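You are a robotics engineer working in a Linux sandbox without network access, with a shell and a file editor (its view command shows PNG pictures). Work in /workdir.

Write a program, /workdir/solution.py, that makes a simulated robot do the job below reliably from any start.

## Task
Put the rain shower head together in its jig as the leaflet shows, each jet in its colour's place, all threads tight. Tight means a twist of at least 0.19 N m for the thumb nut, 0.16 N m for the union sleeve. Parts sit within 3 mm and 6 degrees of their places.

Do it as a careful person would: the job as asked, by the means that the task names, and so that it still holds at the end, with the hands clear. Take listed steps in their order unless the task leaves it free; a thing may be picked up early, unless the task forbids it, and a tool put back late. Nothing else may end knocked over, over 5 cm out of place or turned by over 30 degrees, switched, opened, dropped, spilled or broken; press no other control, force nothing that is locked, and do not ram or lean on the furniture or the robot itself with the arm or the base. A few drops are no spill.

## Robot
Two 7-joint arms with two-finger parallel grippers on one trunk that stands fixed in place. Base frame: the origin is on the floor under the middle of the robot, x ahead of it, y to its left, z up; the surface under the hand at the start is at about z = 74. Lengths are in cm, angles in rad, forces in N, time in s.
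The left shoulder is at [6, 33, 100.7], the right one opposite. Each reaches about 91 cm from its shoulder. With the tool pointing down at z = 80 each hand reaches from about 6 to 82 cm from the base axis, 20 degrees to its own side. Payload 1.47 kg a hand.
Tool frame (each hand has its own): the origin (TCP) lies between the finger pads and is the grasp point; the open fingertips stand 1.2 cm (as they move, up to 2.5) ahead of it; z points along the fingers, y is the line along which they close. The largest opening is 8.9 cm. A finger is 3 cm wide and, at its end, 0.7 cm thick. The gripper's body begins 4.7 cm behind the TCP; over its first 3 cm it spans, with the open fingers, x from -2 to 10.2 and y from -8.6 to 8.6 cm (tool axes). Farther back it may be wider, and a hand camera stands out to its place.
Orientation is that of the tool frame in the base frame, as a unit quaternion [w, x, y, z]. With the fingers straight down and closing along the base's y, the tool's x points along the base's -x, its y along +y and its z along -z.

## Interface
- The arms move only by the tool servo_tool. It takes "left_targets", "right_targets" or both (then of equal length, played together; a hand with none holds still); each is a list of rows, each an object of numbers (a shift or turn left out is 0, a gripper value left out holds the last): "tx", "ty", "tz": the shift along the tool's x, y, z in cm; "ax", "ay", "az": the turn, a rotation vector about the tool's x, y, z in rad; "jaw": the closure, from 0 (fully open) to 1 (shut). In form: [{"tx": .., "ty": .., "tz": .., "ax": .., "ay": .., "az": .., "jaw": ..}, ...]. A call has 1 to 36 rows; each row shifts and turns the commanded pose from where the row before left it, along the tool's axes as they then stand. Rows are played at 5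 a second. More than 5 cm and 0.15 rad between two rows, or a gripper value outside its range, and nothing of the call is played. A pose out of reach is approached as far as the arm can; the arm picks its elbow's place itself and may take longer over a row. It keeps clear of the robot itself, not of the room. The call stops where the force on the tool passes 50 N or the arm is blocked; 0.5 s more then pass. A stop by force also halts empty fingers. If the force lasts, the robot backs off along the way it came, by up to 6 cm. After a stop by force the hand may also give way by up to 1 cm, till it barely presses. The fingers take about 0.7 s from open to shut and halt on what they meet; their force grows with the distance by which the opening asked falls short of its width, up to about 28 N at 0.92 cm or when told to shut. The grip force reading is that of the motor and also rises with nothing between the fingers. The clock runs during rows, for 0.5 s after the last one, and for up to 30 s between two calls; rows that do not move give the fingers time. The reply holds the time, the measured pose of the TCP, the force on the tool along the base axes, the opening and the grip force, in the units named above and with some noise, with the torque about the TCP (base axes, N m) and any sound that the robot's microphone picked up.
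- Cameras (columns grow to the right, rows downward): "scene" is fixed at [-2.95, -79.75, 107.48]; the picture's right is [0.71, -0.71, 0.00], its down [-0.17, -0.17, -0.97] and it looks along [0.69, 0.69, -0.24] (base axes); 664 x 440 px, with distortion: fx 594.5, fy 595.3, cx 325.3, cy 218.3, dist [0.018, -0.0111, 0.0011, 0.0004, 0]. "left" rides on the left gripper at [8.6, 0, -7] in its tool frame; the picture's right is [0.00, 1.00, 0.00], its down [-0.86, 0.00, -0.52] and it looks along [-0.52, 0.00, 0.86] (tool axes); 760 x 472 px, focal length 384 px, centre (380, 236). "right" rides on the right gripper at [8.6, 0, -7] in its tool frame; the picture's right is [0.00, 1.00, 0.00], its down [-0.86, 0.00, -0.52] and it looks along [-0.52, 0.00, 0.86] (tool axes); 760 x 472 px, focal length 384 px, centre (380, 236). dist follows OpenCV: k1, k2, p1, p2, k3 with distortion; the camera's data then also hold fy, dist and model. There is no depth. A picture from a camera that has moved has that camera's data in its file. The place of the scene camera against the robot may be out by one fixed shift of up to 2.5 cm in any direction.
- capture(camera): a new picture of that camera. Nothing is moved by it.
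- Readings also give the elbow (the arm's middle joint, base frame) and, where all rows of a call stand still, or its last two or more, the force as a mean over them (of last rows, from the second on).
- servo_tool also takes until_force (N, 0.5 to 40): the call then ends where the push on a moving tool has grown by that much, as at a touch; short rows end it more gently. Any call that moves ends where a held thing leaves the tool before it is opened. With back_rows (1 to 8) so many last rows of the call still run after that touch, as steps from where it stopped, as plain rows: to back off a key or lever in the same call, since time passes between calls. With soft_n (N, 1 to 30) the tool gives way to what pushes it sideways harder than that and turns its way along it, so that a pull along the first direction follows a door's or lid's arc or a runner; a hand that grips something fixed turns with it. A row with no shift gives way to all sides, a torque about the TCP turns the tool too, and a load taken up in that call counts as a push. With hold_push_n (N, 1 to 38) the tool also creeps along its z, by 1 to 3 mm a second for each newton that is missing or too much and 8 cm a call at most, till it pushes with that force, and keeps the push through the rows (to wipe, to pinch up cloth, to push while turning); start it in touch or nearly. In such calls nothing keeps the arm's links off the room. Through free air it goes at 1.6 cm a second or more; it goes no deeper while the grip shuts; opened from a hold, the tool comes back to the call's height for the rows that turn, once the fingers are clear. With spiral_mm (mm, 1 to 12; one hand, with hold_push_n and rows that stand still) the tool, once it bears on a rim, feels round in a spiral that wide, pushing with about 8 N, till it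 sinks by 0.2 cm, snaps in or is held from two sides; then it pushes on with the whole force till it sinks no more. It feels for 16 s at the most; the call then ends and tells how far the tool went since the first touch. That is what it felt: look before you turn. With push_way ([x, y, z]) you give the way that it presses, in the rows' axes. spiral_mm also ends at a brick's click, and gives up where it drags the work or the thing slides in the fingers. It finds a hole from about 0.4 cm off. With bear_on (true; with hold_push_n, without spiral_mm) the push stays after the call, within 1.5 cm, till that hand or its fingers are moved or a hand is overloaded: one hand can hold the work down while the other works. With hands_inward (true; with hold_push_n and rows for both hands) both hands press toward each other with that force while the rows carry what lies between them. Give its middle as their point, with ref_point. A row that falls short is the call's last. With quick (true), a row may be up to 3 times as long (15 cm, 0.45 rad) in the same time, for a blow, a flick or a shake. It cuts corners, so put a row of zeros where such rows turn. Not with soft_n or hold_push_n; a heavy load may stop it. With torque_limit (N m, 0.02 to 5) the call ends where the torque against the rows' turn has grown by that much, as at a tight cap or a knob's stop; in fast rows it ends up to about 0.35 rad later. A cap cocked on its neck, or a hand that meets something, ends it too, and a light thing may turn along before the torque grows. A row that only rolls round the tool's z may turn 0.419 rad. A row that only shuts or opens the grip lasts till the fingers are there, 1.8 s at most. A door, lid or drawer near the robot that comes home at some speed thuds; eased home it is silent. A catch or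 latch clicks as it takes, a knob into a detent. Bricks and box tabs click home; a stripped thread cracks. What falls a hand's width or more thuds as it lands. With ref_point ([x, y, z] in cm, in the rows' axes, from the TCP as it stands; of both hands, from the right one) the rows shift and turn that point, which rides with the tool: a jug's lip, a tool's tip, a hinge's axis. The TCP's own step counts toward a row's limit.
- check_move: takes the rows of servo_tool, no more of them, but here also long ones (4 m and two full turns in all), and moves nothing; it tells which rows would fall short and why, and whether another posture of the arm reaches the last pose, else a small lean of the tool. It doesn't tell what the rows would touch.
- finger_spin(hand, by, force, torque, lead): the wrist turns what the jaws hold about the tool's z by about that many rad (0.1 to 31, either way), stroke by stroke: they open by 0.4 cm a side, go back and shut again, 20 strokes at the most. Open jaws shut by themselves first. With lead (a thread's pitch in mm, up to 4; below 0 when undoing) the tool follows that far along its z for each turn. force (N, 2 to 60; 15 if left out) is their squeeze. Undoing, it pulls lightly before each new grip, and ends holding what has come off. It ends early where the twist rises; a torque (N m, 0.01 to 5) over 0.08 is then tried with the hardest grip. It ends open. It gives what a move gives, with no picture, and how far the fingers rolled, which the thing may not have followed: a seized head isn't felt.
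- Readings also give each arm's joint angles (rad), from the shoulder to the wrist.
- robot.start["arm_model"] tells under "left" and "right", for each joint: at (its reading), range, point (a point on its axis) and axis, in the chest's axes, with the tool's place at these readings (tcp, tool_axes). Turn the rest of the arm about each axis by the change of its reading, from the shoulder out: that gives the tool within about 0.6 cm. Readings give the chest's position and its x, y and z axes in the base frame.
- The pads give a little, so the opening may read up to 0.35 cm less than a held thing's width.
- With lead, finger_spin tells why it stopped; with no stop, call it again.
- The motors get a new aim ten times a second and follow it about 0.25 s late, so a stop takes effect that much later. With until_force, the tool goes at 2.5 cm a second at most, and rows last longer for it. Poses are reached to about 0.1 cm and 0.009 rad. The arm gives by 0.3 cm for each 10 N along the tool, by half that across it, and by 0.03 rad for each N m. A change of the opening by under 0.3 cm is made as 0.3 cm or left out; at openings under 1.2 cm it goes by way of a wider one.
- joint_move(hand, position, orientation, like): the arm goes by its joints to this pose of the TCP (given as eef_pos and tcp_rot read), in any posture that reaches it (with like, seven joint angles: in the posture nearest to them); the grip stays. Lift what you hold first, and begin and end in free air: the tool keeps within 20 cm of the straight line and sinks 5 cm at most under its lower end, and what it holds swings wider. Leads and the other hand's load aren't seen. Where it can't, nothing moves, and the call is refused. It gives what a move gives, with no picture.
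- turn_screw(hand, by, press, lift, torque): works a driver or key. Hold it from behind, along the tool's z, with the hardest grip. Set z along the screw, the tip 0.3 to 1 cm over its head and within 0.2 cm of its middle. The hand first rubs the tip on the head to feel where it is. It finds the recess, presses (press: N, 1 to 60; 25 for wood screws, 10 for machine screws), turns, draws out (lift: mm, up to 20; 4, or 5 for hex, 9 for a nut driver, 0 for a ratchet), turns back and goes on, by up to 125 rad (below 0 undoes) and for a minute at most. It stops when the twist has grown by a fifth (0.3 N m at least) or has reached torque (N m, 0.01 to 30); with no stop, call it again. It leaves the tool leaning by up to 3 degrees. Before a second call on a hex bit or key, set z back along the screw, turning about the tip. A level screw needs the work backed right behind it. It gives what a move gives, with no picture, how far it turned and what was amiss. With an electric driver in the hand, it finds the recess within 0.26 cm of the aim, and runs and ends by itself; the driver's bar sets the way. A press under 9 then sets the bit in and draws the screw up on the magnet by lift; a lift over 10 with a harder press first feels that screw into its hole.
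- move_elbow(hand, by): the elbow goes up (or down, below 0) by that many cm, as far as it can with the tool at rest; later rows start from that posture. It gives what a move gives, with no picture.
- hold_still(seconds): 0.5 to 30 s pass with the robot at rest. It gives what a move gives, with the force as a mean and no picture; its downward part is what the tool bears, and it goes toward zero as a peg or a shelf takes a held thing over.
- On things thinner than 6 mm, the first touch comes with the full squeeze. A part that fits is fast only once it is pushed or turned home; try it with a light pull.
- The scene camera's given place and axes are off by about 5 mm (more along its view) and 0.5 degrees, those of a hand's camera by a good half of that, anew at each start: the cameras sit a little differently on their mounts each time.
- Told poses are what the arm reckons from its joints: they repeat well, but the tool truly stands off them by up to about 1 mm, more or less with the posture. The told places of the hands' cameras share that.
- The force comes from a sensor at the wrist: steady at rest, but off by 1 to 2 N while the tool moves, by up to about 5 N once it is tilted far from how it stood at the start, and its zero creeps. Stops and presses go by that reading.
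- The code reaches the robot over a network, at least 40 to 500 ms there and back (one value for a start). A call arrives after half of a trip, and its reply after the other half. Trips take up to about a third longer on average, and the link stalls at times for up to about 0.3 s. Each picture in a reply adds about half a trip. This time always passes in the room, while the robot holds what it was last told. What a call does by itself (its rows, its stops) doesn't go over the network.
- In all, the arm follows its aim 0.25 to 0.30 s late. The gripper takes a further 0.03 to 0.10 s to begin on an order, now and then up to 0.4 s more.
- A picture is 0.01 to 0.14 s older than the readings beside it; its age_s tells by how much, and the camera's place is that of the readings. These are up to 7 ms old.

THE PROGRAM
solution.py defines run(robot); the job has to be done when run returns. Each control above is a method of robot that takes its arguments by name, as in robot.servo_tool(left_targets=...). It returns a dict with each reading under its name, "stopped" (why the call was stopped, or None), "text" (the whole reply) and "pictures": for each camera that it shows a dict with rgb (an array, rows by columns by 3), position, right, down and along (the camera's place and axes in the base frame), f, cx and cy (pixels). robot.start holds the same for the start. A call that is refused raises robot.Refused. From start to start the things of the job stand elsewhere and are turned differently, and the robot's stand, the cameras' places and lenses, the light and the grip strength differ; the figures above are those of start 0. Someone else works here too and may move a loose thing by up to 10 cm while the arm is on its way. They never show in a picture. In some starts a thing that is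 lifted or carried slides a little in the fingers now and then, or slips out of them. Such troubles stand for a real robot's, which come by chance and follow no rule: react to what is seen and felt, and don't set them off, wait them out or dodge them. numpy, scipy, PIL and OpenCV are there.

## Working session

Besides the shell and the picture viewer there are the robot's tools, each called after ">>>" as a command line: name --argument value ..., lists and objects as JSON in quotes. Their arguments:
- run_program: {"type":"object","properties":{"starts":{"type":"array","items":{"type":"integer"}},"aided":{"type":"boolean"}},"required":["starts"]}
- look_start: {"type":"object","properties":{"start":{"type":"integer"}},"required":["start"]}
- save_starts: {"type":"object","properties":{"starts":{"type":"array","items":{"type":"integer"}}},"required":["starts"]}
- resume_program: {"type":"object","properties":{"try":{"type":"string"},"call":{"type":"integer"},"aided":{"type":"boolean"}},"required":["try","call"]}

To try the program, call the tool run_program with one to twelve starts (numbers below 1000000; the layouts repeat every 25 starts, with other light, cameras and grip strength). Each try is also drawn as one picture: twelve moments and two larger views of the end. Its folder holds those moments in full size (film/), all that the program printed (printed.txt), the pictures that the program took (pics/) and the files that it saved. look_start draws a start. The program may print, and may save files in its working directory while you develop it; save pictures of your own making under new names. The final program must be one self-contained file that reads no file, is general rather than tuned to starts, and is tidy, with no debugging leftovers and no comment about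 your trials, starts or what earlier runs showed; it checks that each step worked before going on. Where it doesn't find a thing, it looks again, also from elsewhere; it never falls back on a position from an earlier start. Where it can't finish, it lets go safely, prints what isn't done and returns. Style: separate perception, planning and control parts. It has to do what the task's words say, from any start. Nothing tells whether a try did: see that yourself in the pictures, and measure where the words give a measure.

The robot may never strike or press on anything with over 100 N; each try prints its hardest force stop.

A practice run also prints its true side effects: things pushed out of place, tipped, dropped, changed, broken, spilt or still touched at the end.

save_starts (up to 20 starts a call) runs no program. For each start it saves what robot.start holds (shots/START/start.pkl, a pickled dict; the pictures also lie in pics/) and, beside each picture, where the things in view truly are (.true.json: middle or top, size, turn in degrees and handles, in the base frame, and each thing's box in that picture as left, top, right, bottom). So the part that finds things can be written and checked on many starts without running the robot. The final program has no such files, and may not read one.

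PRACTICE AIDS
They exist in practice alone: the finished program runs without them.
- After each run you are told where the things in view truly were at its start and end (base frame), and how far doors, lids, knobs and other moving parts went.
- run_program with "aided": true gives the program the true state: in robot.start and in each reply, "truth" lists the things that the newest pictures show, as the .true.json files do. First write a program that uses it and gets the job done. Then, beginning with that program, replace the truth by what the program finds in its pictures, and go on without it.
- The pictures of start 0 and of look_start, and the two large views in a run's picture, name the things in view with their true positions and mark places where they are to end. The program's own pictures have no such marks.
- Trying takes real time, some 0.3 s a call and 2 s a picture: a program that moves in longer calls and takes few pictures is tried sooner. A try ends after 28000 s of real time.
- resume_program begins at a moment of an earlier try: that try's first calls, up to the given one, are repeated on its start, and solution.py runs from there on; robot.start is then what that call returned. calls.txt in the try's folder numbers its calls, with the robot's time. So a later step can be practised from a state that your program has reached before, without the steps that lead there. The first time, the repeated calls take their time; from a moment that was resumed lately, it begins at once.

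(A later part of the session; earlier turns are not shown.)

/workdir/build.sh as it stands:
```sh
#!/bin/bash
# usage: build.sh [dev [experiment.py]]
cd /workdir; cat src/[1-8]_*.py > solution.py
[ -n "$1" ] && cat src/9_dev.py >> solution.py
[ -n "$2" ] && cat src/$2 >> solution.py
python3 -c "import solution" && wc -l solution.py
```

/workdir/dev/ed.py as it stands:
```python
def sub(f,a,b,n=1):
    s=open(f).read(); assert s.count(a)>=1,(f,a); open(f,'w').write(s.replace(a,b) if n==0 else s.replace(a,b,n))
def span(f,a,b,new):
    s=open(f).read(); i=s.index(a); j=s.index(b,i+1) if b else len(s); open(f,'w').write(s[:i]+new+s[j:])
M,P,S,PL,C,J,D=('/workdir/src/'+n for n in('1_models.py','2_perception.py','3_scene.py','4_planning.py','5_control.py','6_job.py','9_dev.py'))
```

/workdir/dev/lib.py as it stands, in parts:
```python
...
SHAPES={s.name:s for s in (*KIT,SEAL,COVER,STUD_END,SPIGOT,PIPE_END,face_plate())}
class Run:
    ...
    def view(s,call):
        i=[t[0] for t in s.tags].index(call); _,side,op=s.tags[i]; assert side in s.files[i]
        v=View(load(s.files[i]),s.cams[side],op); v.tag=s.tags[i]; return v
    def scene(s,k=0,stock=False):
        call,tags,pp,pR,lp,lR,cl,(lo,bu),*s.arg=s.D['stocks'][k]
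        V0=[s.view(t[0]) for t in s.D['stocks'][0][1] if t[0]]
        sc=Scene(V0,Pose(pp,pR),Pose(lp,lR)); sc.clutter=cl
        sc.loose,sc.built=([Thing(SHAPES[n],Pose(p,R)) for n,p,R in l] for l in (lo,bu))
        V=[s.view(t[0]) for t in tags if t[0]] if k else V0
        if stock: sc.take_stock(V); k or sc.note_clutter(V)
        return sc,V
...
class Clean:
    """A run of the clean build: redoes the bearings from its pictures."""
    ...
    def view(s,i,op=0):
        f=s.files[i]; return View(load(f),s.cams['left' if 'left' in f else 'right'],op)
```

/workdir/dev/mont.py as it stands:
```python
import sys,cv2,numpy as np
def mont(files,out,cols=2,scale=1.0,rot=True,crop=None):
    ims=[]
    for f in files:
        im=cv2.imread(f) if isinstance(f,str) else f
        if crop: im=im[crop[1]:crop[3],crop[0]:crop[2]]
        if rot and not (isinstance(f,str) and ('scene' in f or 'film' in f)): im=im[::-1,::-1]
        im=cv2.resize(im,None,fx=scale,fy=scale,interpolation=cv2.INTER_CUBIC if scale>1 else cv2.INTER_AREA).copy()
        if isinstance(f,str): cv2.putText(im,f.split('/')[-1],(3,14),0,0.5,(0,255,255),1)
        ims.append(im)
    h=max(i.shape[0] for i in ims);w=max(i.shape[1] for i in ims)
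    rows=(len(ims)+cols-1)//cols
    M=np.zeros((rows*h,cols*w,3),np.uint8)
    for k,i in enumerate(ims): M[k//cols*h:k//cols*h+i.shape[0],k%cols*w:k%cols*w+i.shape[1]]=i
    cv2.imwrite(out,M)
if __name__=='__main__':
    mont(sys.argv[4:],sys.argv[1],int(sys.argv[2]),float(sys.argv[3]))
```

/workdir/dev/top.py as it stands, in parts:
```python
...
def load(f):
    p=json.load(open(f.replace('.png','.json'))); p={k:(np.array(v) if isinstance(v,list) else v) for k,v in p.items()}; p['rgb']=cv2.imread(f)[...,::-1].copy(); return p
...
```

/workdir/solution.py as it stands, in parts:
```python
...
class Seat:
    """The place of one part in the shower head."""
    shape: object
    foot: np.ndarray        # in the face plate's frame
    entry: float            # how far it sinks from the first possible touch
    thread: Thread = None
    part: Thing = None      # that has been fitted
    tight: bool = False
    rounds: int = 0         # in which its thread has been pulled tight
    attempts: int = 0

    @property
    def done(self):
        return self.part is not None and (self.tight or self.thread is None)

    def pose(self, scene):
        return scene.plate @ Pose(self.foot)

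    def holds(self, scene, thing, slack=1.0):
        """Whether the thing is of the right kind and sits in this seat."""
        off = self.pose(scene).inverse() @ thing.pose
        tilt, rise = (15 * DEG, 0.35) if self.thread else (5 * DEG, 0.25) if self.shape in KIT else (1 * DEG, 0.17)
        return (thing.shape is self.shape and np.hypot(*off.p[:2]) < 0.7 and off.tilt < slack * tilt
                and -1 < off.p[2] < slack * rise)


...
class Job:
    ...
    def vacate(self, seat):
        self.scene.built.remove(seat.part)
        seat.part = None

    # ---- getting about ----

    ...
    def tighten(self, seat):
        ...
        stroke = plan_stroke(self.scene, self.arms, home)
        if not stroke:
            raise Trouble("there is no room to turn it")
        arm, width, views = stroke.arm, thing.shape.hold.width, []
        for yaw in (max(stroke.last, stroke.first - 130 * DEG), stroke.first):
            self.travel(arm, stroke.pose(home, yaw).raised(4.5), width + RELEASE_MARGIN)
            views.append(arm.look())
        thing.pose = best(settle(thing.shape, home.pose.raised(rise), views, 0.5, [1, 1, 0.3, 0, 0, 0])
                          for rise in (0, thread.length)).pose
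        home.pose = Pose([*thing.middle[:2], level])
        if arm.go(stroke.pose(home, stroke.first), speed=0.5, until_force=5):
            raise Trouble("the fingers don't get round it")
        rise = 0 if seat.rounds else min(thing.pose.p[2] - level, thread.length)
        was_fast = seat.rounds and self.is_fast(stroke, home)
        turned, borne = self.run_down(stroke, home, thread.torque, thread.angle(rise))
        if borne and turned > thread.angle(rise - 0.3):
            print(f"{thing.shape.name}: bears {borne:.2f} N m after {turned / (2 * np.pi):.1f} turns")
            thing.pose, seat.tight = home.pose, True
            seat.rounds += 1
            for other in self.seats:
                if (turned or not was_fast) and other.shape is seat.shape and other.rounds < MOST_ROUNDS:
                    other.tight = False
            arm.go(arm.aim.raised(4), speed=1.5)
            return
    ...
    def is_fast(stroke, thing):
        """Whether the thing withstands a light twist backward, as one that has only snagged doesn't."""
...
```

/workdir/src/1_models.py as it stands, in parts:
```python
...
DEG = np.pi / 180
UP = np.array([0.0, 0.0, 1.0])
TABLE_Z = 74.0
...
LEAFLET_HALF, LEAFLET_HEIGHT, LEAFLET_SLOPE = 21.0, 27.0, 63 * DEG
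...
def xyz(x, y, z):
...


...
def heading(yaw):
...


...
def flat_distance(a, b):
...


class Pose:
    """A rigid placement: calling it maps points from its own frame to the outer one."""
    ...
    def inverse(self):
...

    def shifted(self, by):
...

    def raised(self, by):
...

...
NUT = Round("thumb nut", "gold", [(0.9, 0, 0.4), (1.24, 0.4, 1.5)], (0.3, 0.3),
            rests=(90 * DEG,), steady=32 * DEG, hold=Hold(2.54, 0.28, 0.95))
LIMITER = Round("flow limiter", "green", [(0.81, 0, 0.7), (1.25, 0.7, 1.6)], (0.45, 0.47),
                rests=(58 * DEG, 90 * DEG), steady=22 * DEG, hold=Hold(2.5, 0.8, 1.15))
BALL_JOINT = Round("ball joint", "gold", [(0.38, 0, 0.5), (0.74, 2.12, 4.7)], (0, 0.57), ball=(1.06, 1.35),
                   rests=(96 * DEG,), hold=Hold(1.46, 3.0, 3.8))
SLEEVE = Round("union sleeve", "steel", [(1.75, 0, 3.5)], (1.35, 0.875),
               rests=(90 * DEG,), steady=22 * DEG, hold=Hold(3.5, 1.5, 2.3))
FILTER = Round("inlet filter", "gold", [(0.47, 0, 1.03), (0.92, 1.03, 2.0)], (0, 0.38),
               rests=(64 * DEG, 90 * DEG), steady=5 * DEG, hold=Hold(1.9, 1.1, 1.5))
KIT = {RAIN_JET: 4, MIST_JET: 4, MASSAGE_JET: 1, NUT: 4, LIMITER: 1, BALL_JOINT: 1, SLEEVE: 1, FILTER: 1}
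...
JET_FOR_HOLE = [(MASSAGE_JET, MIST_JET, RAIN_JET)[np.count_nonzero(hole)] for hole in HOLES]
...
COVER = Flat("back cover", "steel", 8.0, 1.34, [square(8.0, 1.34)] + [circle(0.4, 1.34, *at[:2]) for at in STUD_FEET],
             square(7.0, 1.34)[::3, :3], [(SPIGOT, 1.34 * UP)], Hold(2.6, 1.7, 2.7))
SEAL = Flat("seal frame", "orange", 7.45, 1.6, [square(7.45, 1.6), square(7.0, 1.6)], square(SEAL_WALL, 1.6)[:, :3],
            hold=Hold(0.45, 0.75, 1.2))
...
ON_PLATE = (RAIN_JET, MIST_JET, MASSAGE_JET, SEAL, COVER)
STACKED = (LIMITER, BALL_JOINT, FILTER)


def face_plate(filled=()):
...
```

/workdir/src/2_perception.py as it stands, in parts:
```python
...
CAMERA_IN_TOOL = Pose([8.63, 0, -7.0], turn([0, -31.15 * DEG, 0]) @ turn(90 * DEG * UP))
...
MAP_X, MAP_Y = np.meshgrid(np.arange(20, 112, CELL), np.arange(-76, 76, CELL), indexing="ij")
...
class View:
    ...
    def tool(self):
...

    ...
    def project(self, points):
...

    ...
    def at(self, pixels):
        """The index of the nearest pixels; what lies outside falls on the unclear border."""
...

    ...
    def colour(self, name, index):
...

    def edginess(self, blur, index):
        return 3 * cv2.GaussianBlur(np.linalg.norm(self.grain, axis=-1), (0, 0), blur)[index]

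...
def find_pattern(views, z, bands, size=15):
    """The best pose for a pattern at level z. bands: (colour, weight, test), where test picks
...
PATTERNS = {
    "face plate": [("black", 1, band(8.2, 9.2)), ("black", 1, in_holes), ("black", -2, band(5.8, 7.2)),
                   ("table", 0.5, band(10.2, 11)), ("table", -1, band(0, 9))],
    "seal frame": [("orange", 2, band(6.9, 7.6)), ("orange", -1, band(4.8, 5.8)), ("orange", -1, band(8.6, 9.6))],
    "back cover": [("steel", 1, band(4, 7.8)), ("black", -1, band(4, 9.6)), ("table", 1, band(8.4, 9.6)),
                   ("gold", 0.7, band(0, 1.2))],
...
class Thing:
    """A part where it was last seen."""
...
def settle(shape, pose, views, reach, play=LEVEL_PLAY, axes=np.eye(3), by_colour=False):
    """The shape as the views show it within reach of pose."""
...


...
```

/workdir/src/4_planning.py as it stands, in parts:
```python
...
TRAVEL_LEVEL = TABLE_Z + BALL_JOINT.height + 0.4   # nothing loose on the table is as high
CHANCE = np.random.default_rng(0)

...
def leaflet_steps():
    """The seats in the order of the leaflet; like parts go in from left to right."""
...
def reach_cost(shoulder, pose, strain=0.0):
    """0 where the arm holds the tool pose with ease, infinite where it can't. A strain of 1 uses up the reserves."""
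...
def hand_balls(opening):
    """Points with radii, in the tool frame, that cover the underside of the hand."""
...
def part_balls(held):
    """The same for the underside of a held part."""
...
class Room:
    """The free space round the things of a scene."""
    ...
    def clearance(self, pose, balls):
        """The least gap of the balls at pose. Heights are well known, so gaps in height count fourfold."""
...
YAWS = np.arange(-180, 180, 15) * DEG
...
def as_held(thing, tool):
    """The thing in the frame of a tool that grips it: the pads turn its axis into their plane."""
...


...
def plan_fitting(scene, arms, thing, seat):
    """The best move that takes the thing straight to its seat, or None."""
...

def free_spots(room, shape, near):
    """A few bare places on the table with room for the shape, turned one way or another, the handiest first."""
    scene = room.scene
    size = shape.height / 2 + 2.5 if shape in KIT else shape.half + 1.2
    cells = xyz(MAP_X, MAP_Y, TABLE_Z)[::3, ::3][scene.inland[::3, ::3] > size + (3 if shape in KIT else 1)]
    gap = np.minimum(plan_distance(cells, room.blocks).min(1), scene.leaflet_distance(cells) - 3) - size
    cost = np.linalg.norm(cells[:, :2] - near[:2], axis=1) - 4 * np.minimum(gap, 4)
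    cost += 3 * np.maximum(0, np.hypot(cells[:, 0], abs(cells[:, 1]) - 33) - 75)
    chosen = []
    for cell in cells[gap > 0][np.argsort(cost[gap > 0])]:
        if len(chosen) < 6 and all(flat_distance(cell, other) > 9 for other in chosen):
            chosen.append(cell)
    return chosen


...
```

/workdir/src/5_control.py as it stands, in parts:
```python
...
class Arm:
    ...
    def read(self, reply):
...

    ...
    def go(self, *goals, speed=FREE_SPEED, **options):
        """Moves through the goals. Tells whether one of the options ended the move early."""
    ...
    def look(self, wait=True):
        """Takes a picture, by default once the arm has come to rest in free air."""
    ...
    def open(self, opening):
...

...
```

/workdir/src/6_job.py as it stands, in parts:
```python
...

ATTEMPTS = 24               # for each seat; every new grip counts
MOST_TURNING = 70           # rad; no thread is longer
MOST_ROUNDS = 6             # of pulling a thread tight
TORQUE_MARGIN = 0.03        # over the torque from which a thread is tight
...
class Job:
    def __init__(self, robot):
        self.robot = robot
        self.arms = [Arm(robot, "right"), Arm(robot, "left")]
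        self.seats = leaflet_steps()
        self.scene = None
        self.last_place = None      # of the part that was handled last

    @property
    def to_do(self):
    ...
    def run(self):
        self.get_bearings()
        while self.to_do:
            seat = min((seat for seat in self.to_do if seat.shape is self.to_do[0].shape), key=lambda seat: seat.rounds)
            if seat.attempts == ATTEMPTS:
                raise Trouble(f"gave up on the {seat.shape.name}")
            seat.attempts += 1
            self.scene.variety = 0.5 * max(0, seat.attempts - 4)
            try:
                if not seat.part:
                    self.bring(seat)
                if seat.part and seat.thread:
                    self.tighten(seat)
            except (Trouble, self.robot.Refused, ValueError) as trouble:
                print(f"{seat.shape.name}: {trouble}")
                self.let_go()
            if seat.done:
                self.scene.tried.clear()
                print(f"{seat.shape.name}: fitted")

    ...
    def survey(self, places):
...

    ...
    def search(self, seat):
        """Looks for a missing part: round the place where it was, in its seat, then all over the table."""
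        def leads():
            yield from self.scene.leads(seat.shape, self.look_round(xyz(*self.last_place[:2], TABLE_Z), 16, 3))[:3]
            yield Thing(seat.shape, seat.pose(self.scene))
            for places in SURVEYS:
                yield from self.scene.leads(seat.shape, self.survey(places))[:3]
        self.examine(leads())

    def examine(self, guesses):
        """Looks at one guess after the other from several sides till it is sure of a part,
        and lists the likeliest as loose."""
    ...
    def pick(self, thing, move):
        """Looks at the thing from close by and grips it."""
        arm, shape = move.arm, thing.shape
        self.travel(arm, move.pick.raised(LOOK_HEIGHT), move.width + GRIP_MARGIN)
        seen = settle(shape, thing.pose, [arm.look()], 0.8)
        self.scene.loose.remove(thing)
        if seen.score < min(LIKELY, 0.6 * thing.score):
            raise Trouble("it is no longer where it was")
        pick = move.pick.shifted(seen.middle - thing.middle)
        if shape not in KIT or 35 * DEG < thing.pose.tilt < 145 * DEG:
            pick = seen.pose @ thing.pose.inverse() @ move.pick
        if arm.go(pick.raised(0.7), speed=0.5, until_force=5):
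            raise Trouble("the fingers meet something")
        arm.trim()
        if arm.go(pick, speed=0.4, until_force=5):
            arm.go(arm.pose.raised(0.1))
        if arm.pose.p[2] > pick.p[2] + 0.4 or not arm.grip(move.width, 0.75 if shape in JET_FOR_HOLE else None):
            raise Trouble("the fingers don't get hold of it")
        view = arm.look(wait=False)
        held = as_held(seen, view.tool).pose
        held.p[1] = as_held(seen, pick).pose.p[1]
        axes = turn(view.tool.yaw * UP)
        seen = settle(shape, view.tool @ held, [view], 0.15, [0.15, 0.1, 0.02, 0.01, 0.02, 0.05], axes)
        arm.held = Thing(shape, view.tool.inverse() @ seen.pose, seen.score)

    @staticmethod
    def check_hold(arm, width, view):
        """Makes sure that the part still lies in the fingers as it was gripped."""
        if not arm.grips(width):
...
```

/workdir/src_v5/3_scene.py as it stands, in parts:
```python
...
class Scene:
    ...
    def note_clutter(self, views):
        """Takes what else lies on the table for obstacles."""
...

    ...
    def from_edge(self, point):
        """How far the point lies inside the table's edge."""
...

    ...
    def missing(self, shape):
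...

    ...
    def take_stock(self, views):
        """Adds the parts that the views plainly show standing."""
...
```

```bash
cd /workdir && python3 - <<'E'
exec(open('/workdir/dev/ed.py').read())
sub(PL,'''CHANCE = np''','''ROLL_RANGE = 16.0           # a round part that falls may roll so far
CHANCE = np''')
sub(PL,'''def free_spots(room, shape, near):''','''def plan_inland(scene, arm):
    """The corners of a low way that takes a round part, just gripped, away from the table's edge; none if needless."""
    room, start = Room(scene), arm.pose.raised(0.9)
    balls = np.vstack([hand_balls(arm.opening), part_balls(arm.held)])
    least_gap = min(1.2, room.clearance(start, balls))

    def safety(pose):
        return min(scene.from_edge(pose(arm.held.middle)), ROLL_RANGE) - 0.3 * flat_distance(pose.p, start.p)

    def passable(pose):
        return room.clearance(pose, balls) >= least_gap and reach_cost(arm.shoulder, pose.raised(8)) < np.inf

    ends = [pose for way in heading(YAWS)
            for pose in itertools.takewhile(passable, (start.shifted(step * way) for step in range(1, 11)))
            if safety(pose) > safety(start) + 1]
    if not ends:
        return []
    return [start, max(ends, key=lambda pose: safety(pose) + min(room.clearance(pose, balls), 2.5))]


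def free_spots(room, shape, near):''')
sub(PL,'''    cells = xyz(MAP_X, MAP_Y, TABLE_Z)[::3, ::3][scene.inland[::3, ::3] > size + (3 if shape in KIT else 1)]
''','''    inland = scene.inland[::3, ::3]
    on_table = inland > size + (3 if shape in KIT else 1)
    cells = xyz(MAP_X, MAP_Y, TABLE_Z)[::3, ::3][on_table]
''')
sub(PL,'''abs(cells[:, 1]) - 33) - 75)
''','''abs(cells[:, 1]) - 33) - 75)
    cost += 1.2 * np.maximum(0, 0.75 * ROLL_RANGE - inland[on_table])
''')
sub(J,'''        arm.held = Thing(shape, view.tool.inverse() @ seen.pose, seen.score)
''','''        arm.held = Thing(shape, view.tool.inverse() @ seen.pose, seen.score)
        way = plan_inland(self.scene, arm) if shape in KIT else None
        if way:
            arm.go(*way, speed=0.5, until_force=5)
''')
sub(J,'''        """Looks at the thing from close by and grips it."""''','''        """Looks at the thing from close by, grips it and takes it clear of the table's edge."""''')
sub(J,'''ATTEMPTS = 24               # for each seat; every new grip counts
''','''ATTEMPTS = 24               # for each seat; every new grip counts
VAIN_SEARCHES = 6           # in a row, after which a part counts as lost
''')
sub(J,'''        self.last_place = None      # of the part that was handled last
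''','''        self.last_place = None      # of the part that was handled last
        self.vain_searches = 0
''')
sub(J,'''            if seat.attempts == ATTEMPTS:''','''            if seat.attempts == ATTEMPTS or self.vain_searches == VAIN_SEARCHES:''')
sub(J,'''                yield from self.scene.leads(seat.shape, self.survey(places))[:3]
        self.examine(leads())
''','''                yield from self.scene.leads(seat.shape, self.survey(places))[:3]
        self.examine(leads())
        at_hand = any(thing.shape is seat.shape for thing in self.scene.loose)
        self.vain_searches = 0 if at_hand else self.vain_searches + 1
''')
E
./build.sh; cat > /tmp/t3.py <<'E'
exec(open('/workdir/dev/lib.py').read())
for n in [n for n in sorted(os.listdir('runs')) if n[:3] in sys.argv[2:]][int(sys.argv[1])::2]:
    r=Clean(n); sc=r.scene; V=r.V; ls=find_pattern(V, TABLE_Z, PATTERNS["leaflet"], LEAFLET_HALF + 4)[0]
    sc.take_stock(V); sc.note_clutter(V); w=sorted(sc.loose,key=lambda t:t.score)[:2]
    out=[];tt=0
    for th in list(sc.loose):
        if th.shape in KIT and sc.from_edge(th.middle)<14:
            seat=[s for s in leaflet_steps() if s.shape is th.shape][0]; m=plan_fitting(sc,arms,th,seat)
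            if not m: out.append('X'); continue
            sc.loose.remove(th); a=m.arm; a.pose,a.opening,a.held=m.pick,m.width,as_held(th,m.pick)
            t=time.process_time(); way=plan_inland(sc,a); tt=max(tt,time.process_time()-t)
            out.append(f'{sc.from_edge(th.middle):.0f}>{sc.from_edge(way[1](a.held.middle)):.0f}' if way else f'{sc.from_edge(th.middle):.0f}-')
            if th.shape not in JET_FOR_HOLE: sc.loose.append(th)
    print(n[-3:],f'{r.score:.2f} {min(r.own):.2f} L{ls:.2f}',sc.plate.inverse()(r.leaflet.p)[:2].round(0),[(k.name,sc.missing(k)) for k in (*KIT,SEAL,COVER) if sc.missing(k)],[(x.shape.name[:5],round(x.score,2)) for x in w],len(sc.clutter),*out,f'cpu{tt:.2f}',flush=True)
E
(OMP_NUM_THREADS=1 python3 /tmp/t3.py 0 030 > /tmp/o1 2>&1 & OMP_NUM_THREADS=1 python3 /tmp/t3.py 1 030 > /tmp/o2 2>&1; wait); cat /tmp/o1 /tmp/o2
```

```text
2083 solution.py
400 0.56 0.81 L3.00 [18. -5.] [('rain jet', 3), ('mist jet', 3), ('massage jet', 1)] [('ball ', 0.71), ('union', 0.73)] 1 7>9 13>16 12>16 5>15 8>16 12>16 13- 13>16 6>16 7>16 9>16 cpu0.07
402 0.34 0.81 L3.09 [22. -5.] [('rain jet', 3), ('mist jet', 3), ('massage jet', 1)] [('union', 0.79), ('back ', 0.8)] 1 8>17 10>16 11>17 14- 7>12 13>16 7>16 11>14 7>16 11>17 12- 5>15 cpu0.08
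404 0.59 0.82 L2.96 [21. -6.] [('rain jet', 3), ('mist jet', 2), ('massage jet', 1)] [('union', 0.74), ('ball ', 0.77)] 1 6>13 6>16 13>16 12- 4>14 11>13 9>16 10>16 12>16 9>16 10>14 cpu0.08
419 0.50 0.79 L3.07 [20. -4.] [('rain jet', 3), ('mist jet', 2), ('massage jet', 1)] [('ball ', 0.83), ('rain ', 0.83)] 1 13>15 6>16 4>13 10>15 12>14 6>16 1>10 7>12 8>16 6>14 5>14 cpu0.06
421 0.43 0.82 L2.96 [17.  3.] [('rain jet', 2), ('mist jet', 3)] [('union', 0.75), ('thumb', 0.78)] 1 10>14 8>16 14>16 10>16 12>14 7>16 9>16 7>16 12>16 cpu0.07
423 0.49 0.79 L2.90 [13. -9.] [('rain jet', 2), ('mist jet', 2), ('massage jet', 1)] [('inlet', 0.62), ('ball ', 0.77)] 1 4>12 12>16 12>16 6>14 8>16 13>15 8>14 11- 7>11 cpu0.08
401 0.45 0.80 L3.08 [18.  6.] [('rain jet', 3), ('mist jet', 3), ('massage jet', 1)] [('union', 0.72), ('flow ', 0.73)] 1 12>14 6>16 6>16 11>16 10>14 12>14 6>14 8>15 5>13 13>16 13>16 cpu0.08
403 0.42 0.81 L3.05 [21.  1.] [('rain jet', 1), ('mist jet', 3), ('massage jet', 1), ('ball joint', 1)] [('union', 0.77), ('rain ', 0.8)] 1 6>12 12>16 11>14 4>13 13- 7>17 12>16 9>16 8>14 cpu0.08
405 0.44 0.79 L2.87 [18. -4.] [('rain jet', 2), ('mist jet', 1), ('massage jet', 1)] [('union', 0.73), ('ball ', 0.78)] 1 6>16 6>14 5>14 12>16 10>14 8>14 8>16 10>16 13>17 cpu0.08
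420 0.40 0.84 L3.12 [18.  0.] [('rain jet', 3), ('mist jet', 2), ('massage jet', 1)] [('union', 0.82), ('ball ', 0.82)] 1 4>13 13- 7>13 13>16 1>11 9>15 12- 7>14 12>16 12>16 12- cpu0.08
422 0.53 0.81 L3.08 [21. -3.] [('rain jet', 4), ('mist jet', 4), ('massage jet', 1)] [('flow ', 0.77), ('union', 0.78)] 1 12>16 6>16 12>16 9>17 11>14 6>16 6>14 8>14 8>14 7>15 6>13 13>15 8>15 cpu0.09
424 0.50 0.81 L3.05 [18.  1.] [('rain jet', 1), ('mist jet', 1), ('massage jet', 1)] [('union', 0.76), ('ball ', 0.81)] 1 8>13 8>16 10>16 5>15 10>15 7>16 6>14 12>17 cpu0.09
```

```bash
cd /workdir && python3 - <<'E'
exec(open('/workdir/dev/ed.py').read())
span(PL,'def plan_inland(','def free_spots(','''def plan_inland(scene, arm, view):
    """The corners of a low way over bare table that takes a part, just gripped, away from the table's edge;
    none where that gains nothing."""
    room, start = Room(scene), arm.pose.raised(0.9)
    balls = np.vstack([hand_balls(arm.opening), part_balls(arm.held)])
    least_gap = min(1.2, room.clearance(start, balls))

    def safety(pose):
        return min(scene.from_edge(pose(arm.held.middle)), ROLL_RANGE) - 0.3 * flat_distance(pose.p, start.p)

    ends = []
    for yaw in YAWS:
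        for step in range(1, 11):
            pose = start.shifted(step * heading(yaw))
            ahead = xyz(*pose(arm.held.middle)[:2], TABLE_Z) + 2.5 * heading(yaw + np.linspace(-1.2, 1.2, 25))
            if (room.clearance(pose, balls) < least_gap or reach_cost(arm.shoulder, pose.raised(8)) == np.inf
                    or view.shows_something(ahead)):
                break
            if safety(pose) > safety(start) + 1:
                ends.append(pose)
    return [start, max(ends, key=lambda end: safety(end) + min(room.clearance(end, balls), 2.5))] if ends else []


''')
sub(P,'''    def edginess(self''','''    def shows_something(self, points):
        """Whether anything but table shows at these points."""
        index = self.at(self.project(points))
        return (self.clear[index] * (1 - self.colour("table", index))).mean() > 0.3

    def edginess(self''')
sub(M,'''STACKED = (LIMITER, BALL_JOINT, FILTER)
''','''STACKED = (LIMITER, BALL_JOINT, FILTER)
ROLLING = (NUT, SLEEVE, *STACKED)
''')
sub(J,'''        seen = settle(shape, thing.pose, [arm.look()], 0.8)
        self.scene.loose.remove(thing)''','''        overview = arm.look()
        seen = settle(shape, thing.pose, [overview], 0.8)
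        self.scene.loose.remove(thing)''')
sub(J,'''plan_inland(self.scene, arm) if shape in KIT else None''','''plan_inland(self.scene, arm, overview) if shape in ROLLING else []''')
sub(PL,'# a round part that falls may roll so far','# a part that falls may roll so far')
E
./build.sh; cat > /tmp/t4.py <<'E'
exec(open('/workdir/dev/lib.py').read())
for n in [n for n in sorted(os.listdir('runs')) if n[:3] in sys.argv[2:]][int(sys.argv[1])::2]:
    r=Run(n); sc,V=r.scene(0,True); miss=[(k.name,sc.missing(k)) for k in (*KIT,SEAL,COVER) if sc.missing(k)]
    sc.loose=[t for t in sc.loose if t.shape in ROLLING]; out=[]
    F=[f for f in r.D['fits'] if f[1].endswith('pick') and SHAPES[f[2]] in ROLLING]
    for f,g in zip(F,F[1:]):
        if len(f[8])>1 or len(g[8])<2: continue
        v,w=r.view(f[0]),r.view(g[0]); sh=SHAPES[f[2]]; a=[a for a in arms if a.side==v.tag[1]][0]
        c=[t for t in sc.loose if flat_distance(t.middle,f[5])<2]; c and sc.loose.remove(c[0])
        a.pose,a.opening,a.held=w.tool,w.tag[2],Thing(sh,w.tool.inverse()@Pose(g[5],g[6]))
        e0=sc.from_edge(g[5]); way=plan_inland(sc,a,v); v.clear[:]=0; way2=plan_inland(sc,a,v)
        E=[sc.from_edge(x[1](a.held.middle)) if x else e0 for x in(way,way2)]
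        if e0<14: out.append(f'{e0:.0f}>{E[0]:.0f}'+(f'({E[1]:.0f})' if abs(E[0]-E[1])>1 else ''))
    print(n[-3:],miss,*out,flush=True)
E
(OMP_NUM_THREADS=1 python3 /tmp/t4.py 0 029 026 > /tmp/o1 2>&1 & OMP_NUM_THREADS=1 python3 /tmp/t4.py 1 029 026 > /tmp/o2 2>&1; wait); cat /tmp/o1 /tmp/o2 | cut -c1-200
```

```text
2093 solution.py
105 [] 5>14 10>12 6>16 10>16 13>16 8>17
141 [] 11>16 12>16 12>16 10>16 13>16
202 [] 12>14 10>12 10>16 12>16 6>14
206 [] 9>14 9>12 10>18 8>13 11>17 14>17
209 [] 13>16 10>16 12>16
211 [('rain jet', 1), ('mist jet', 2)]
107 [] 8>16 7>15 11>13 8>16 5>12 9>16
206 [] 9>14 10>12 10>18 8>13 11>17 14>16
211 [] 8>12 8>12 13>16 2>12 11>16 4>14
214 [] 8>16 8>12 14>16 10>16
217 [] 14>16 8>17 10>17 6>16
107 [] 8>16 7>16 4>12 9>13 10>16 10>17 11>13 8>16 12>16 8>16
200 [] 12>16 8>17 4>14 8>16 12>16
204 [] 12>16 5>15 11>13 9>16 10>16
208 [] 5>14 3>12 8>16 4>14 7>16
210 [] 5>14 10>16 10>14 2>12 4>14
212 [] 12>12 6>14 7>16 12>12 11>16 5>15 6>16
141 [] 11>16 12>16 12>16 10>16 13>16
208 [] 5>14 3>12 8>16 4>14 7>16
213 [] 12>12 3>3 8>16 10>16 9>16 5>15 8>16 10>16 13>13 7>12 8>13
215 [] 11>16 1>8 10>16 8>16
218 [] 12>14 7>12 12>16 12>16 8>16 10>15
```

```bash
cd /workdir && grep -n "^turned" runs/029_start206/log.txt | tr '\n' ' '; echo; python3 - <<'E'
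import re
L=open('/workdir/runs/029_start206/log.txt').read().split('\n')
idx=[i for i,l in enumerate(L) if l.startswith('turned')]
out=[]
for l in L[idx[2]:idx[3]+1]:
    m=re.search(r'#(\d+) \S+ (\S*) ([lr]) n(\d+) (\{.*\})? *\[(\S+) (\S+) (\S+)\] \[ *(-?\d+) +(-?\d+)\] F \[(.*?)\] Tz (\S+) w (\S+) (\S+)',l)
    if m and m.group(5) and 'torque_limit' in m.group(5): out.append(f"{m.group(9)}/z{m.group(8)[1:]}/F{m.group(11).split()[2]}/T{m.group(12)}{'*' if 'STOP' in l else ''}")
    elif l.startswith(' BORE'): out.append('W'+l[5:10]+'\n')
    elif 'SEE' in l and 'tighten' in l: out.append(l[:110]+'\n')
    elif m and 'tighten' in m.group(2) and m.group(5): out.append('START '+m.group(9)+' '+m.group(10)+'\n')
print(' '.join(out))
E
```

```text
605:turned 40.0 True 696:turned 46.8 True 760:turned 39.0 True 1414:turned 28.2 True 1440:turned 0.0 True 1469:turned 0.0 True 1547:turned 5.3 True 1571:turned 0.0 True 1601:turned 0.0 True 1646:turned 0.0 True 1672:turned 0.0 True 1823:turned 19.4 True 1848:turned 0.0 True 
 SEE #700 tighten thumb nut [78.03 0.58 76.94] tilt 0.0 yaw -0.0 score 0.88 d [-0.03 0.13 0.04] TRUE-est [0.17
  SEE #700 tighten thumb nut [78.09 0.54 77.35] tilt 0.0 yaw 0.0 score 0.78 d [0.02 0.09 -0.10] TRUE-est [0.11 
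 START 16 36
 -64/z0.38/F4.5/T0.17 -64/z0.45/F4.8/T0.15 -64/z0.42/F4.7/T0.13 W 0.06
 -64/z0.34/F4.4/T0.16 W 0.06
 -64/z0.41/F4.8/T0.18 W 0.05
 -64/z0.30/F4.9/T0.19 W 0.06
 -65/z0.32/F4.7/T0.13 W 0.02
 -64/z0.30/F4.8/T0.16 W 0.04
 -64/z0.46/F4.1/T0.1 W 0.06
 15/z0.38/F-0.6/T0.14* W 0.04
 -64/z0.31/F3.9/T0.14 W 0.04
 -64/z0.29/F4.6/T0.13 W 0.03
 -48/z0.23/F0./T0.21* W 0.03
 -64/z0.27/F0.6/T0.13* W 0.05
 -64/z0.34/F3.8/T0.13 W 0.03
 -64/z0.35/F1.2/T0.12* W 0.05
 -64/z0.26/F5.4/T0.15 W 0.02
 -64/z0.30/F3.9/T0.12 W 0.02
 -65/z0.13/F2.7/T0.17 W 0.02
 -41/z0.39/F0.3/T0.22* W 0.24
```

```bash
cd /workdir && sed -n '760,1414p' runs/029_start206/log.txt | grep "SEE #700" | cut -c100-200; sed -n '760,1414p' runs/029_start206/log.txt | grep "BORE" | sed -n '1p;5p;15,17p' | cut -c1-330; sed -n '1414,1672p' runs/029_start206/log.txt | grep "BORE\|BACK\|^turned" | cut -c1-330;  sed -n '790,803p' runs/029_start206/log.txt | cut -c1-120
```

```text
E-est [0.17 12.62 -0.09] tilt 0 yaw -85.0
-est [0.11 12.66 -0.50] tilt 0 yaw -85.0
 BORE 0.06 False 0.24 -7/39 -5/48 -5/48 -3/48 -4/48 -3/48 -2/48 0/48 -3/48 -1/48 -3/48 3/48 3/48 3/48 5/48 5/48 6/48 6/48 6/45 6/45 2/45 4/45 4/45 5/45 6/45 6/45 7/45 5/45 5/42 3/34 4/31 7/31 7/31 5/31 5/31 3/31 6/31 2/31 4/31 1/31 1/31
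 BORE 0.02 False 0.27 -6/46 -7/48 -6/48 -7/48 -4/48 -3/48 -4/48 -3/48 -3/48 -2/48 -0/48 1/48 2/48 1/48 2/48
 BORE 0.02 False 0.00 -10/46 -9/45 -6/45 -8/45 -6/45 -7/42 -4/42 -4/42 -3/42 -2/42 -2/42 -2/42 -1/42 0/42 0/42 1/42 -2/31 1/31 0/31 1/31 2/31 2/31 -2/31
 BORE 0.02 False 0.30 -6/46 -6/45 -6/45 -6/45 -3/45 -3/45 -3/45 -1/45 -3/45 -1/45 -1/45 -0/45 -1/42 0/42 2/42
 BORE 0.02 False 0.00 -8/46 -7/45 -8/45 -5/45 -6/42 -3/42 -1/42 -1/42 -1/42 -2/31 0/31 -2/31 -1/31 -1/31 2/31
turned 28.2 True
 BACK True 17/48
 BORE 0.39 True 0.00 1/46 12/31 24/31 30/31 32/31 31/34 36/34 39/34
turned 0.0 True
 BACK True 15/48
 BORE 0.38 True 0.00 -1/39 -2/42 -3/42 -7/34 -2/31 10/31 13/31 31/31 33/31 38/34
turned 0.0 True
 BACK False 3/45 2/45 2/45 -1/45 3/45 0/45 3/45 2/45 4/45 2/45 3/42 4/42 3/42 2/42 1/42 -1/31 3/31 2/31 4/31 2/31 3/31 3/31 -0/31 3/31 1/31 4/31 4/31 1/31 3/31 2/31 1/31 3/31
 BORE 0.03 False 0.42 1/43 3/45 3/45 2/45 2/45 2/45 3/42 3/42 2/42 3/42 2/42 2/42 3/42 3/42 2/42
 BORE 0.36 True 0.00 0/46 -9/34 5/31 20/31 29/31 36/31 31/34
turned 5.3 True
 BACK True 31/42
 BORE 0.29 True 0.00 -2/39 20/45 23/45 24/45 29/45 21/48
turned 0.0 True
 BACK True 14/48 16/48
 BORE 0.41 True 0.00 -3/46 -4/42 -11/34 -5/34 9/31 23/31 30/31 36/34 41/34 33/42
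turned 0.0 True
 BACK True 10/48 7/48 2/48 6/45 4/45 4/45 4/45 -5/42 -3/42 -10/42 -7/34 -10/34 2/31 8/31 8/31 25/31
 BORE 0.37 True 0.00 -0/43 1/45 -3/42 -5/42 -6/34 -4/34 8/31 21/31 30/31 35/31 37/34
turned 0.0 True
 BACK True 19/48
 BORE 0.41 True 0.00 -0/39 -11/34 2/31 10/31 23/31 41/31 32/34
turned 0.0 True
  #701 1265.1 tighten l n11 {'until_force': 5} [77.12 0.34 80.38] [16 36] F [-2.  -2.2 -1.6] Tz 0.15 w 3.43 0.0 J [ 0.9 
  #702 1268.5 tighten l n13 {'torque_limit': 0.1} [77.65 1.31 80.38] [-64  36] F [-4.2  0.   4.5] Tz 0.17 w 2.31 10.5 J 
  #703 1272.2 tighten l n12  [77.14 0.33 80.34] [16 36] F [-2.3 -2.1 -1.8] Tz 0.13 w 3.46 0.1 J [ 0.9  1.2 -0.7  1.1  0.
  #704 1275.9 tighten l n13 {'torque_limit': 0.1} [77.67 1.26 80.45] [-64  36] F [-6.2  0.2  4.8] Tz 0.15 w 2.45 15.5 J 
  #705 1279.5 tighten l n12  [77.28 0.29 80.57] [16 36] F [-2.2 -1.9 -2.2] Tz 0.13 w 3.43 0.1 J [ 0.9  1.2 -0.7  1.1  0.
  #706 1282.9 tighten l n13 {'torque_limit': 0.1} [77.65 1.25 80.42] [-64  36] F [-5.1 -0.3  4.7] Tz 0.13 w 2.48 17.1 J 
  #707 1286.5 tighten l n12  [77.33 0.42 80.43] [16 36] F [-1.8 -1.9 -1.9] Tz 0.13 w 3.39 0.1 J [ 0.9  1.2 -0.6  1.1  0.
  #708 1287.9 tighten/wrench l n2  [77.24 0.33 80.49] [16 36] F [-2.3 -1.2 -1.8] Tz 0.15 w 2.48 27.5 J [ 0.9  1.2 -0.6  
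  #709 1288.8 tighten/wrench l n1  [77.24 0.33 80.48] [16 36] F [-4.5 -0.1  2.7] Tz 0.15 w 2.48 28.2 J [ 0.9  1.2 -0.6  
  #710 1289.5 tighten/wrench l n1  [77.23 0.35 80.48] [14 36] F [-4.7  0.   2.8] Tz 0.17 w 2.48 28.4 J [ 0.9  1.2 -0.6  
  #711 1290.5 tighten/wrench l n1  [77.23 0.38 80.48] [12 36] F [-4.7  0.   2.9] Tz 0.17 w 2.48 27.4 J [ 0.9  1.1 -0.6  
  #712 1291.3 tighten/wrench l n1  [77.24 0.39 80.46] [11 36] F [-4.7  0.1  3.1] Tz 0.19 w 2.48 28.0 J [ 0.9  1.1 -0.6  
  #713 1292.2 tighten/wrench l n1  [77.25 0.42 80.46] [ 9 36] F [-5.6  0.3  2.9] Tz 0.18 w 2.48 28.1 J [ 0.8  1.1 -0.6  
  #714 1293.0 tighten/wrench l n1  [77.24 0.44 80.46] [ 7 36] F [-4.9  0.2  3.2] Tz 0.19 w 2.48 27.7 J [ 0.8  1.1 -0.6  
```

```bash
cd /workdir && cat > dev/yaws3.py <<'E'
exec(open('/workdir/dev/lib.py').read())
def check(run,nuts):
    f=sorted((f for f in glob.glob(f'/workdir/runs/{run}/pics/*.json') if 'true' not in f and 'scene' not in f),key=lambda f:int(os.path.basename(f).split('_')[0]))
    T=[]
    for x in f:
        j=json.load(open(x)); T.append(Pose(j['position'],np.column_stack([j[k] for k in('right','down','along')]))@CAMERA_IN_TOOL.inverse())
    tip=[t([0,0,2.2]) for t in T]; out=[]
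    for x,y,a,X,Y,A in nuts:
        I=[i for i,p in enumerate(tip) if flat_distance(p,(x,y))<1.6 and p[2]<76.5]
        if not I: out.append('?'); continue
        i=I[-1]; k=[k for k in range(i+1,i+4) if flat_distance(tip[k],(X,Y))<1.6]
        if not k: out.append('slip'); continue
        d=Pose(0*UP,T[k[0]].R@T[i].R.T).yaw/DEG; out.append(round((A-a-d)%360-360))
    print(run,out)
E
python3 - <<'E'
exec(open('/workdir/dev/yaws3.py').read())
for n,N in {400:[(45.3,-36.3,-9,60.4,-9.3,-178),(48.5,-30.9,-112,60.4,3.3,86)],401:[(65.4,-41.5,-166,60.4,-14.2,30),(50.7,-27.9,4,60.4,-1.6,-152)],402:[(55.2,-21.4,90,65.4,-4.3,-92),(57.8,-2.6,-115,78.1,8.2,71)],403:[(69.4,-13.7,147,55.4,-4.2,-62),(48.6,-6.4,-48,68.2,8.2,149)],404:[(46.5,-44.1,-107,68,-9.4,93),(47.6,-26.3,-21,68.1,3.2,166)],405:[(50.4,-8.8,-167,60.4,-1.8,-1),(45.6,-2.7,-28,73,-1.8,139)],419:[(50.1,-5.6,1,60.4,.8,178),(51.8,12.6,106,73,13.4,-68)],420:[(47.5,7.8,80,68.2,8.2,-93),(58.4,-49.9,77,68,-4.4,-70)],421:[(75,-11.7,145,68,-1.7,2),(42.5,-50.6,-123,68,-14.3,93)],422:[(46.9,-18.6,-17,60.6,8.4,164),(48,-40,25,73,-4.3,-135)],424:[(66.6,-6.5,123,65.5,13.4,-49),(52.6,-27.1,55,78,.7,-105)]}.items(): check(f'030_start{n}',N)
E
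```

```text
030_start400 [-199, 'slip']
030_start401 [-180, -186]
030_start402 [-197, -189]
030_start403 ['slip', -193]
030_start404 [-191, -188]
030_start405 [-194, -193]
030_start419 [-183, -189]
030_start420 [-188, -192]
030_start421 [-173, -190]
030_start422 [-194, -190]
030_start424 [-187, -190]
```

```bash
cd /workdir && python3 - <<'E'
exec(open('/workdir/dev/ed.py').read())
sub(PL,'''    tight: bool = False
''','''    started: bool = False   # whether that has been turned at all
    tight: bool = False
''')
sub(J,'''        seat.part = None

''','''        seat.part, seat.started = None, False

''')
sub(J,'''                          for rise in (0, thread.length)).pose
''','''                          for rise in ([0, thread.length] if seat.started else [thread.length])).pose
''')
sub(J,'''        was_fast = seat.rounds and self.is_fast(stroke, home)
''','''        was_fast = seat.rounds and self.is_fast(stroke, home)
        seat.started = True
''')
E
./build.sh; awk 'length>120{print FILENAME":"FNR": "length}' solution.py; diff <(cat src_v5/[1-6]*.py) solution.py | grep '^[<>]' | cut -c1-140 | grep -v "^<" | head -120; cp -r src src_v6
```

```text
2095 solution.py
>            [square(7.7, RIM_HEIGHT), square(8.0, RIM_HEIGHT), square(JIG_HALF, 0), square(JIG_HALF, -PLATE_LEVEL)],
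> STACKED = (LIMITER, BALL_JOINT, FILTER)
> ROLLING = (NUT, SLEEVE, *STACKED)
>         self.green = None           # the redness and blueness of the table in its first picture
>         self.table_tone = None      # the same, with the brightness, in its last picture that showed enough table
> 
>     def note_table(self, tones):
>         """Finds the table among the tones of a picture's pixels: it is the greenest large thing in the room."""
>         if self.green is None:
>             warmth = tones[:, 0] + 0.5 * tones[:, 1]
>             self.green = np.median(tones[warmth <= np.quantile(warmth, 0.2), :2], axis=0)
>         table = tones[np.linalg.norm(tones[:, :2] - self.green, axis=1) < 0.13]
>         if len(table) > 0.1 * len(tones) or self.table_tone is None:
>             self.table_tone = np.median(table, axis=0)
>         camera.note_table(tone[::4, ::4].reshape(-1, 3))
>     def shows_something(self, points):
>         """Whether anything but table shows at these points."""
>         index = self.at(self.project(points))
>         return (self.clear[index] * (1 - self.colour("table", index))).mean() > 0.3
> 
>     targets = []
>     for view in views:
>         seen = slide(shape, plate, [view], 1.5, 0.1)[1]
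>         seen = fit(shape, seen, [view], [1, 1, 1, 0.01, 0.01, 0.1], reaches=(7, 5, 3, 2))
>         targets.append(view.project(seen(marks)))
>         errors = [view.project(points) - target for view, target in zip(views, targets)]
>         return np.r_[np.ravel(errors) / 2, values / play]
> ROLL_RANGE = 16.0           # a part that falls may roll so far
>     started: bool = False   # whether that has been turned at all
>         ends = [pose.raised(max(0, TRAVEL_LEVEL - (pose(balls[:, :3])[:, 2] - balls[:, 3]).min()))
>                 for pose in (start, goal)]
>     """Yields each point at which a round part can be pinched, how far under it the pads reach, and the width."""
> def plan_inland(scene, arm, view):
>     """The corners of a low way over bare table that takes a part, just gripped, away from the table's edge;
>     none where that gains nothing."""
>     room, start = Room(scene), arm.pose.raised(0.9)
>     balls = np.vstack([hand_balls(arm.opening), part_balls(arm.held)])
>     least_gap = min(1.2, room.clearance(start, balls))
> 
>     def safety(pose):
>         return min(scene.from_edge(pose(arm.held.middle)), ROLL_RANGE) - 0.3 * flat_distance(pose.p, start.p)
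> 
>     ends = []
>     for yaw in YAWS:
>         for step in range(1, 11):
>             pose = start.shifted(step * heading(yaw))
>             ahead = xyz(*pose(arm.held.middle)[:2], TABLE_Z) + 2.5 * heading(yaw + np.linspace(-1.2, 1.2, 25))
>             if (room.clearance(pose, balls) < least_gap or reach_cost(arm.shoulder, pose.raised(8)) == np.inf
>                     or view.shows_something(ahead)):
>                 break
>             if safety(pose) > safety(start) + 1:
>                 ends.append(pose)
>     return [start, max(ends, key=lambda end: safety(end) + min(room.clearance(end, balls), 2.5))] if ends else []
> 
> 
>     inland = scene.inland[::3, ::3]
>     on_table = inland > size + (3 if shape in KIT else 1)
>     cells = xyz(MAP_X, MAP_Y, TABLE_Z)[::3, ::3][on_table]
>     cost += 1.2 * np.maximum(0, 0.75 * ROLL_RANGE - inland[on_table])
>     in_line = [other for other in scene.built if other.shape in KIT and flat_distance(other.middle, thing.middle) < 1]
>     room, balls, strokes = Room(scene, in_line), hand_balls(thing.shape.hold.width + RELEASE_MARGIN), []
>         rotation = Rotation.from_quat([x, y, z, w]).as_matrix()
>         self.pose = Pose(reply[f"{self.side}_eef_pos"] + self.reading_offset, rotation)
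> VAIN_SEARCHES = 6           # in a row, after which a part counts as lost
>         self.vain_searches = 0
>             if seat.attempts == ATTEMPTS or self.vain_searches == VAIN_SEARCHES:
>             except (Trouble, self.robot.Refused, ValueError) as trouble:
>         seat.part, seat.started = None, False
>         at_hand = any(thing.shape is seat.shape for thing in self.scene.loose)
>         self.vain_searches = 0 if at_hand else self.vain_searches + 1
>         """Looks at the thing from close by, grips it and takes it clear of the table's edge."""
>         overview = arm.look()
>         seen = settle(shape, thing.pose, [overview], 0.8)
>         way = plan_inland(self.scene, arm, overview) if shape in ROLLING else []
>         if way:
>             arm.go(*way, speed=0.5, until_force=5)
>                 self.press_home(arm, seat)
>     def press_home(self, arm, seat):
>         """Presses the held part down. Stacked parts are also eased toward their axis, as their play adds up."""
>         arm.push(4 if seat.thread else 8, soft_n=1.5)
>         if seat.shape in STACKED:
>             off = seat.pose(self.scene).p - arm.pose(arm.held.pose.p)
>             arm.play([arm.aim.shifted(xyz(*np.clip(off[:2], -0.12, 0.12), 0))])
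> 
>                           for rise in ([0, thread.length] if seat.started else [thread.length])).pose
>         seat.started = True
>         turned, borne = self.run_down(stroke, home, thread.torque, thread.angle(rise))
>         if borne and turned > thread.angle(rise - 0.3):
>             print(f"{thing.shape.name}: bears {borne:.2f} N m after {turned / (2 * np.pi):.1f} turns")
>         if rise > 0.3 and self.take_off(stroke, home, turned + 3 if borne else 0):
>         raise Trouble("its thread binds" if borne else "it doesn't come tight")
>         from the angle due on. Returns how far that was, and what it bears, or None if too little."""
>                 further, borne = self.wrench(stroke, thing, torque, 14 if turned >= 0.85 * due else 3)
>                 if borne > torque + TORQUE_MARGIN:
>                     return turned, borne
>         return turned, None
>         """Turns the thing on in a hard grip, little by little. Returns how far it ran freely, and the
>         twist that it bore. The pads twist a knurled part hardest as they ride off a flat, and hardly at all
>         return free_steps * WRENCH_STEP, max(borne, default=0) + zero - arm.twist(axis)
>     except (Trouble, robot.Refused, ValueError) as trouble:
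```

```bash
cd /workdir && ls && wc -l solution.py && python -c "import ast;ast.parse(open('solution.py').read());print('ok')"
```

```text
build.sh
dev
pics
runs
shots
solution.py
src
src_v1
src_v2
src_v3
src_v4
src_v5
src_v6
start0
2095 solution.py
ok
```

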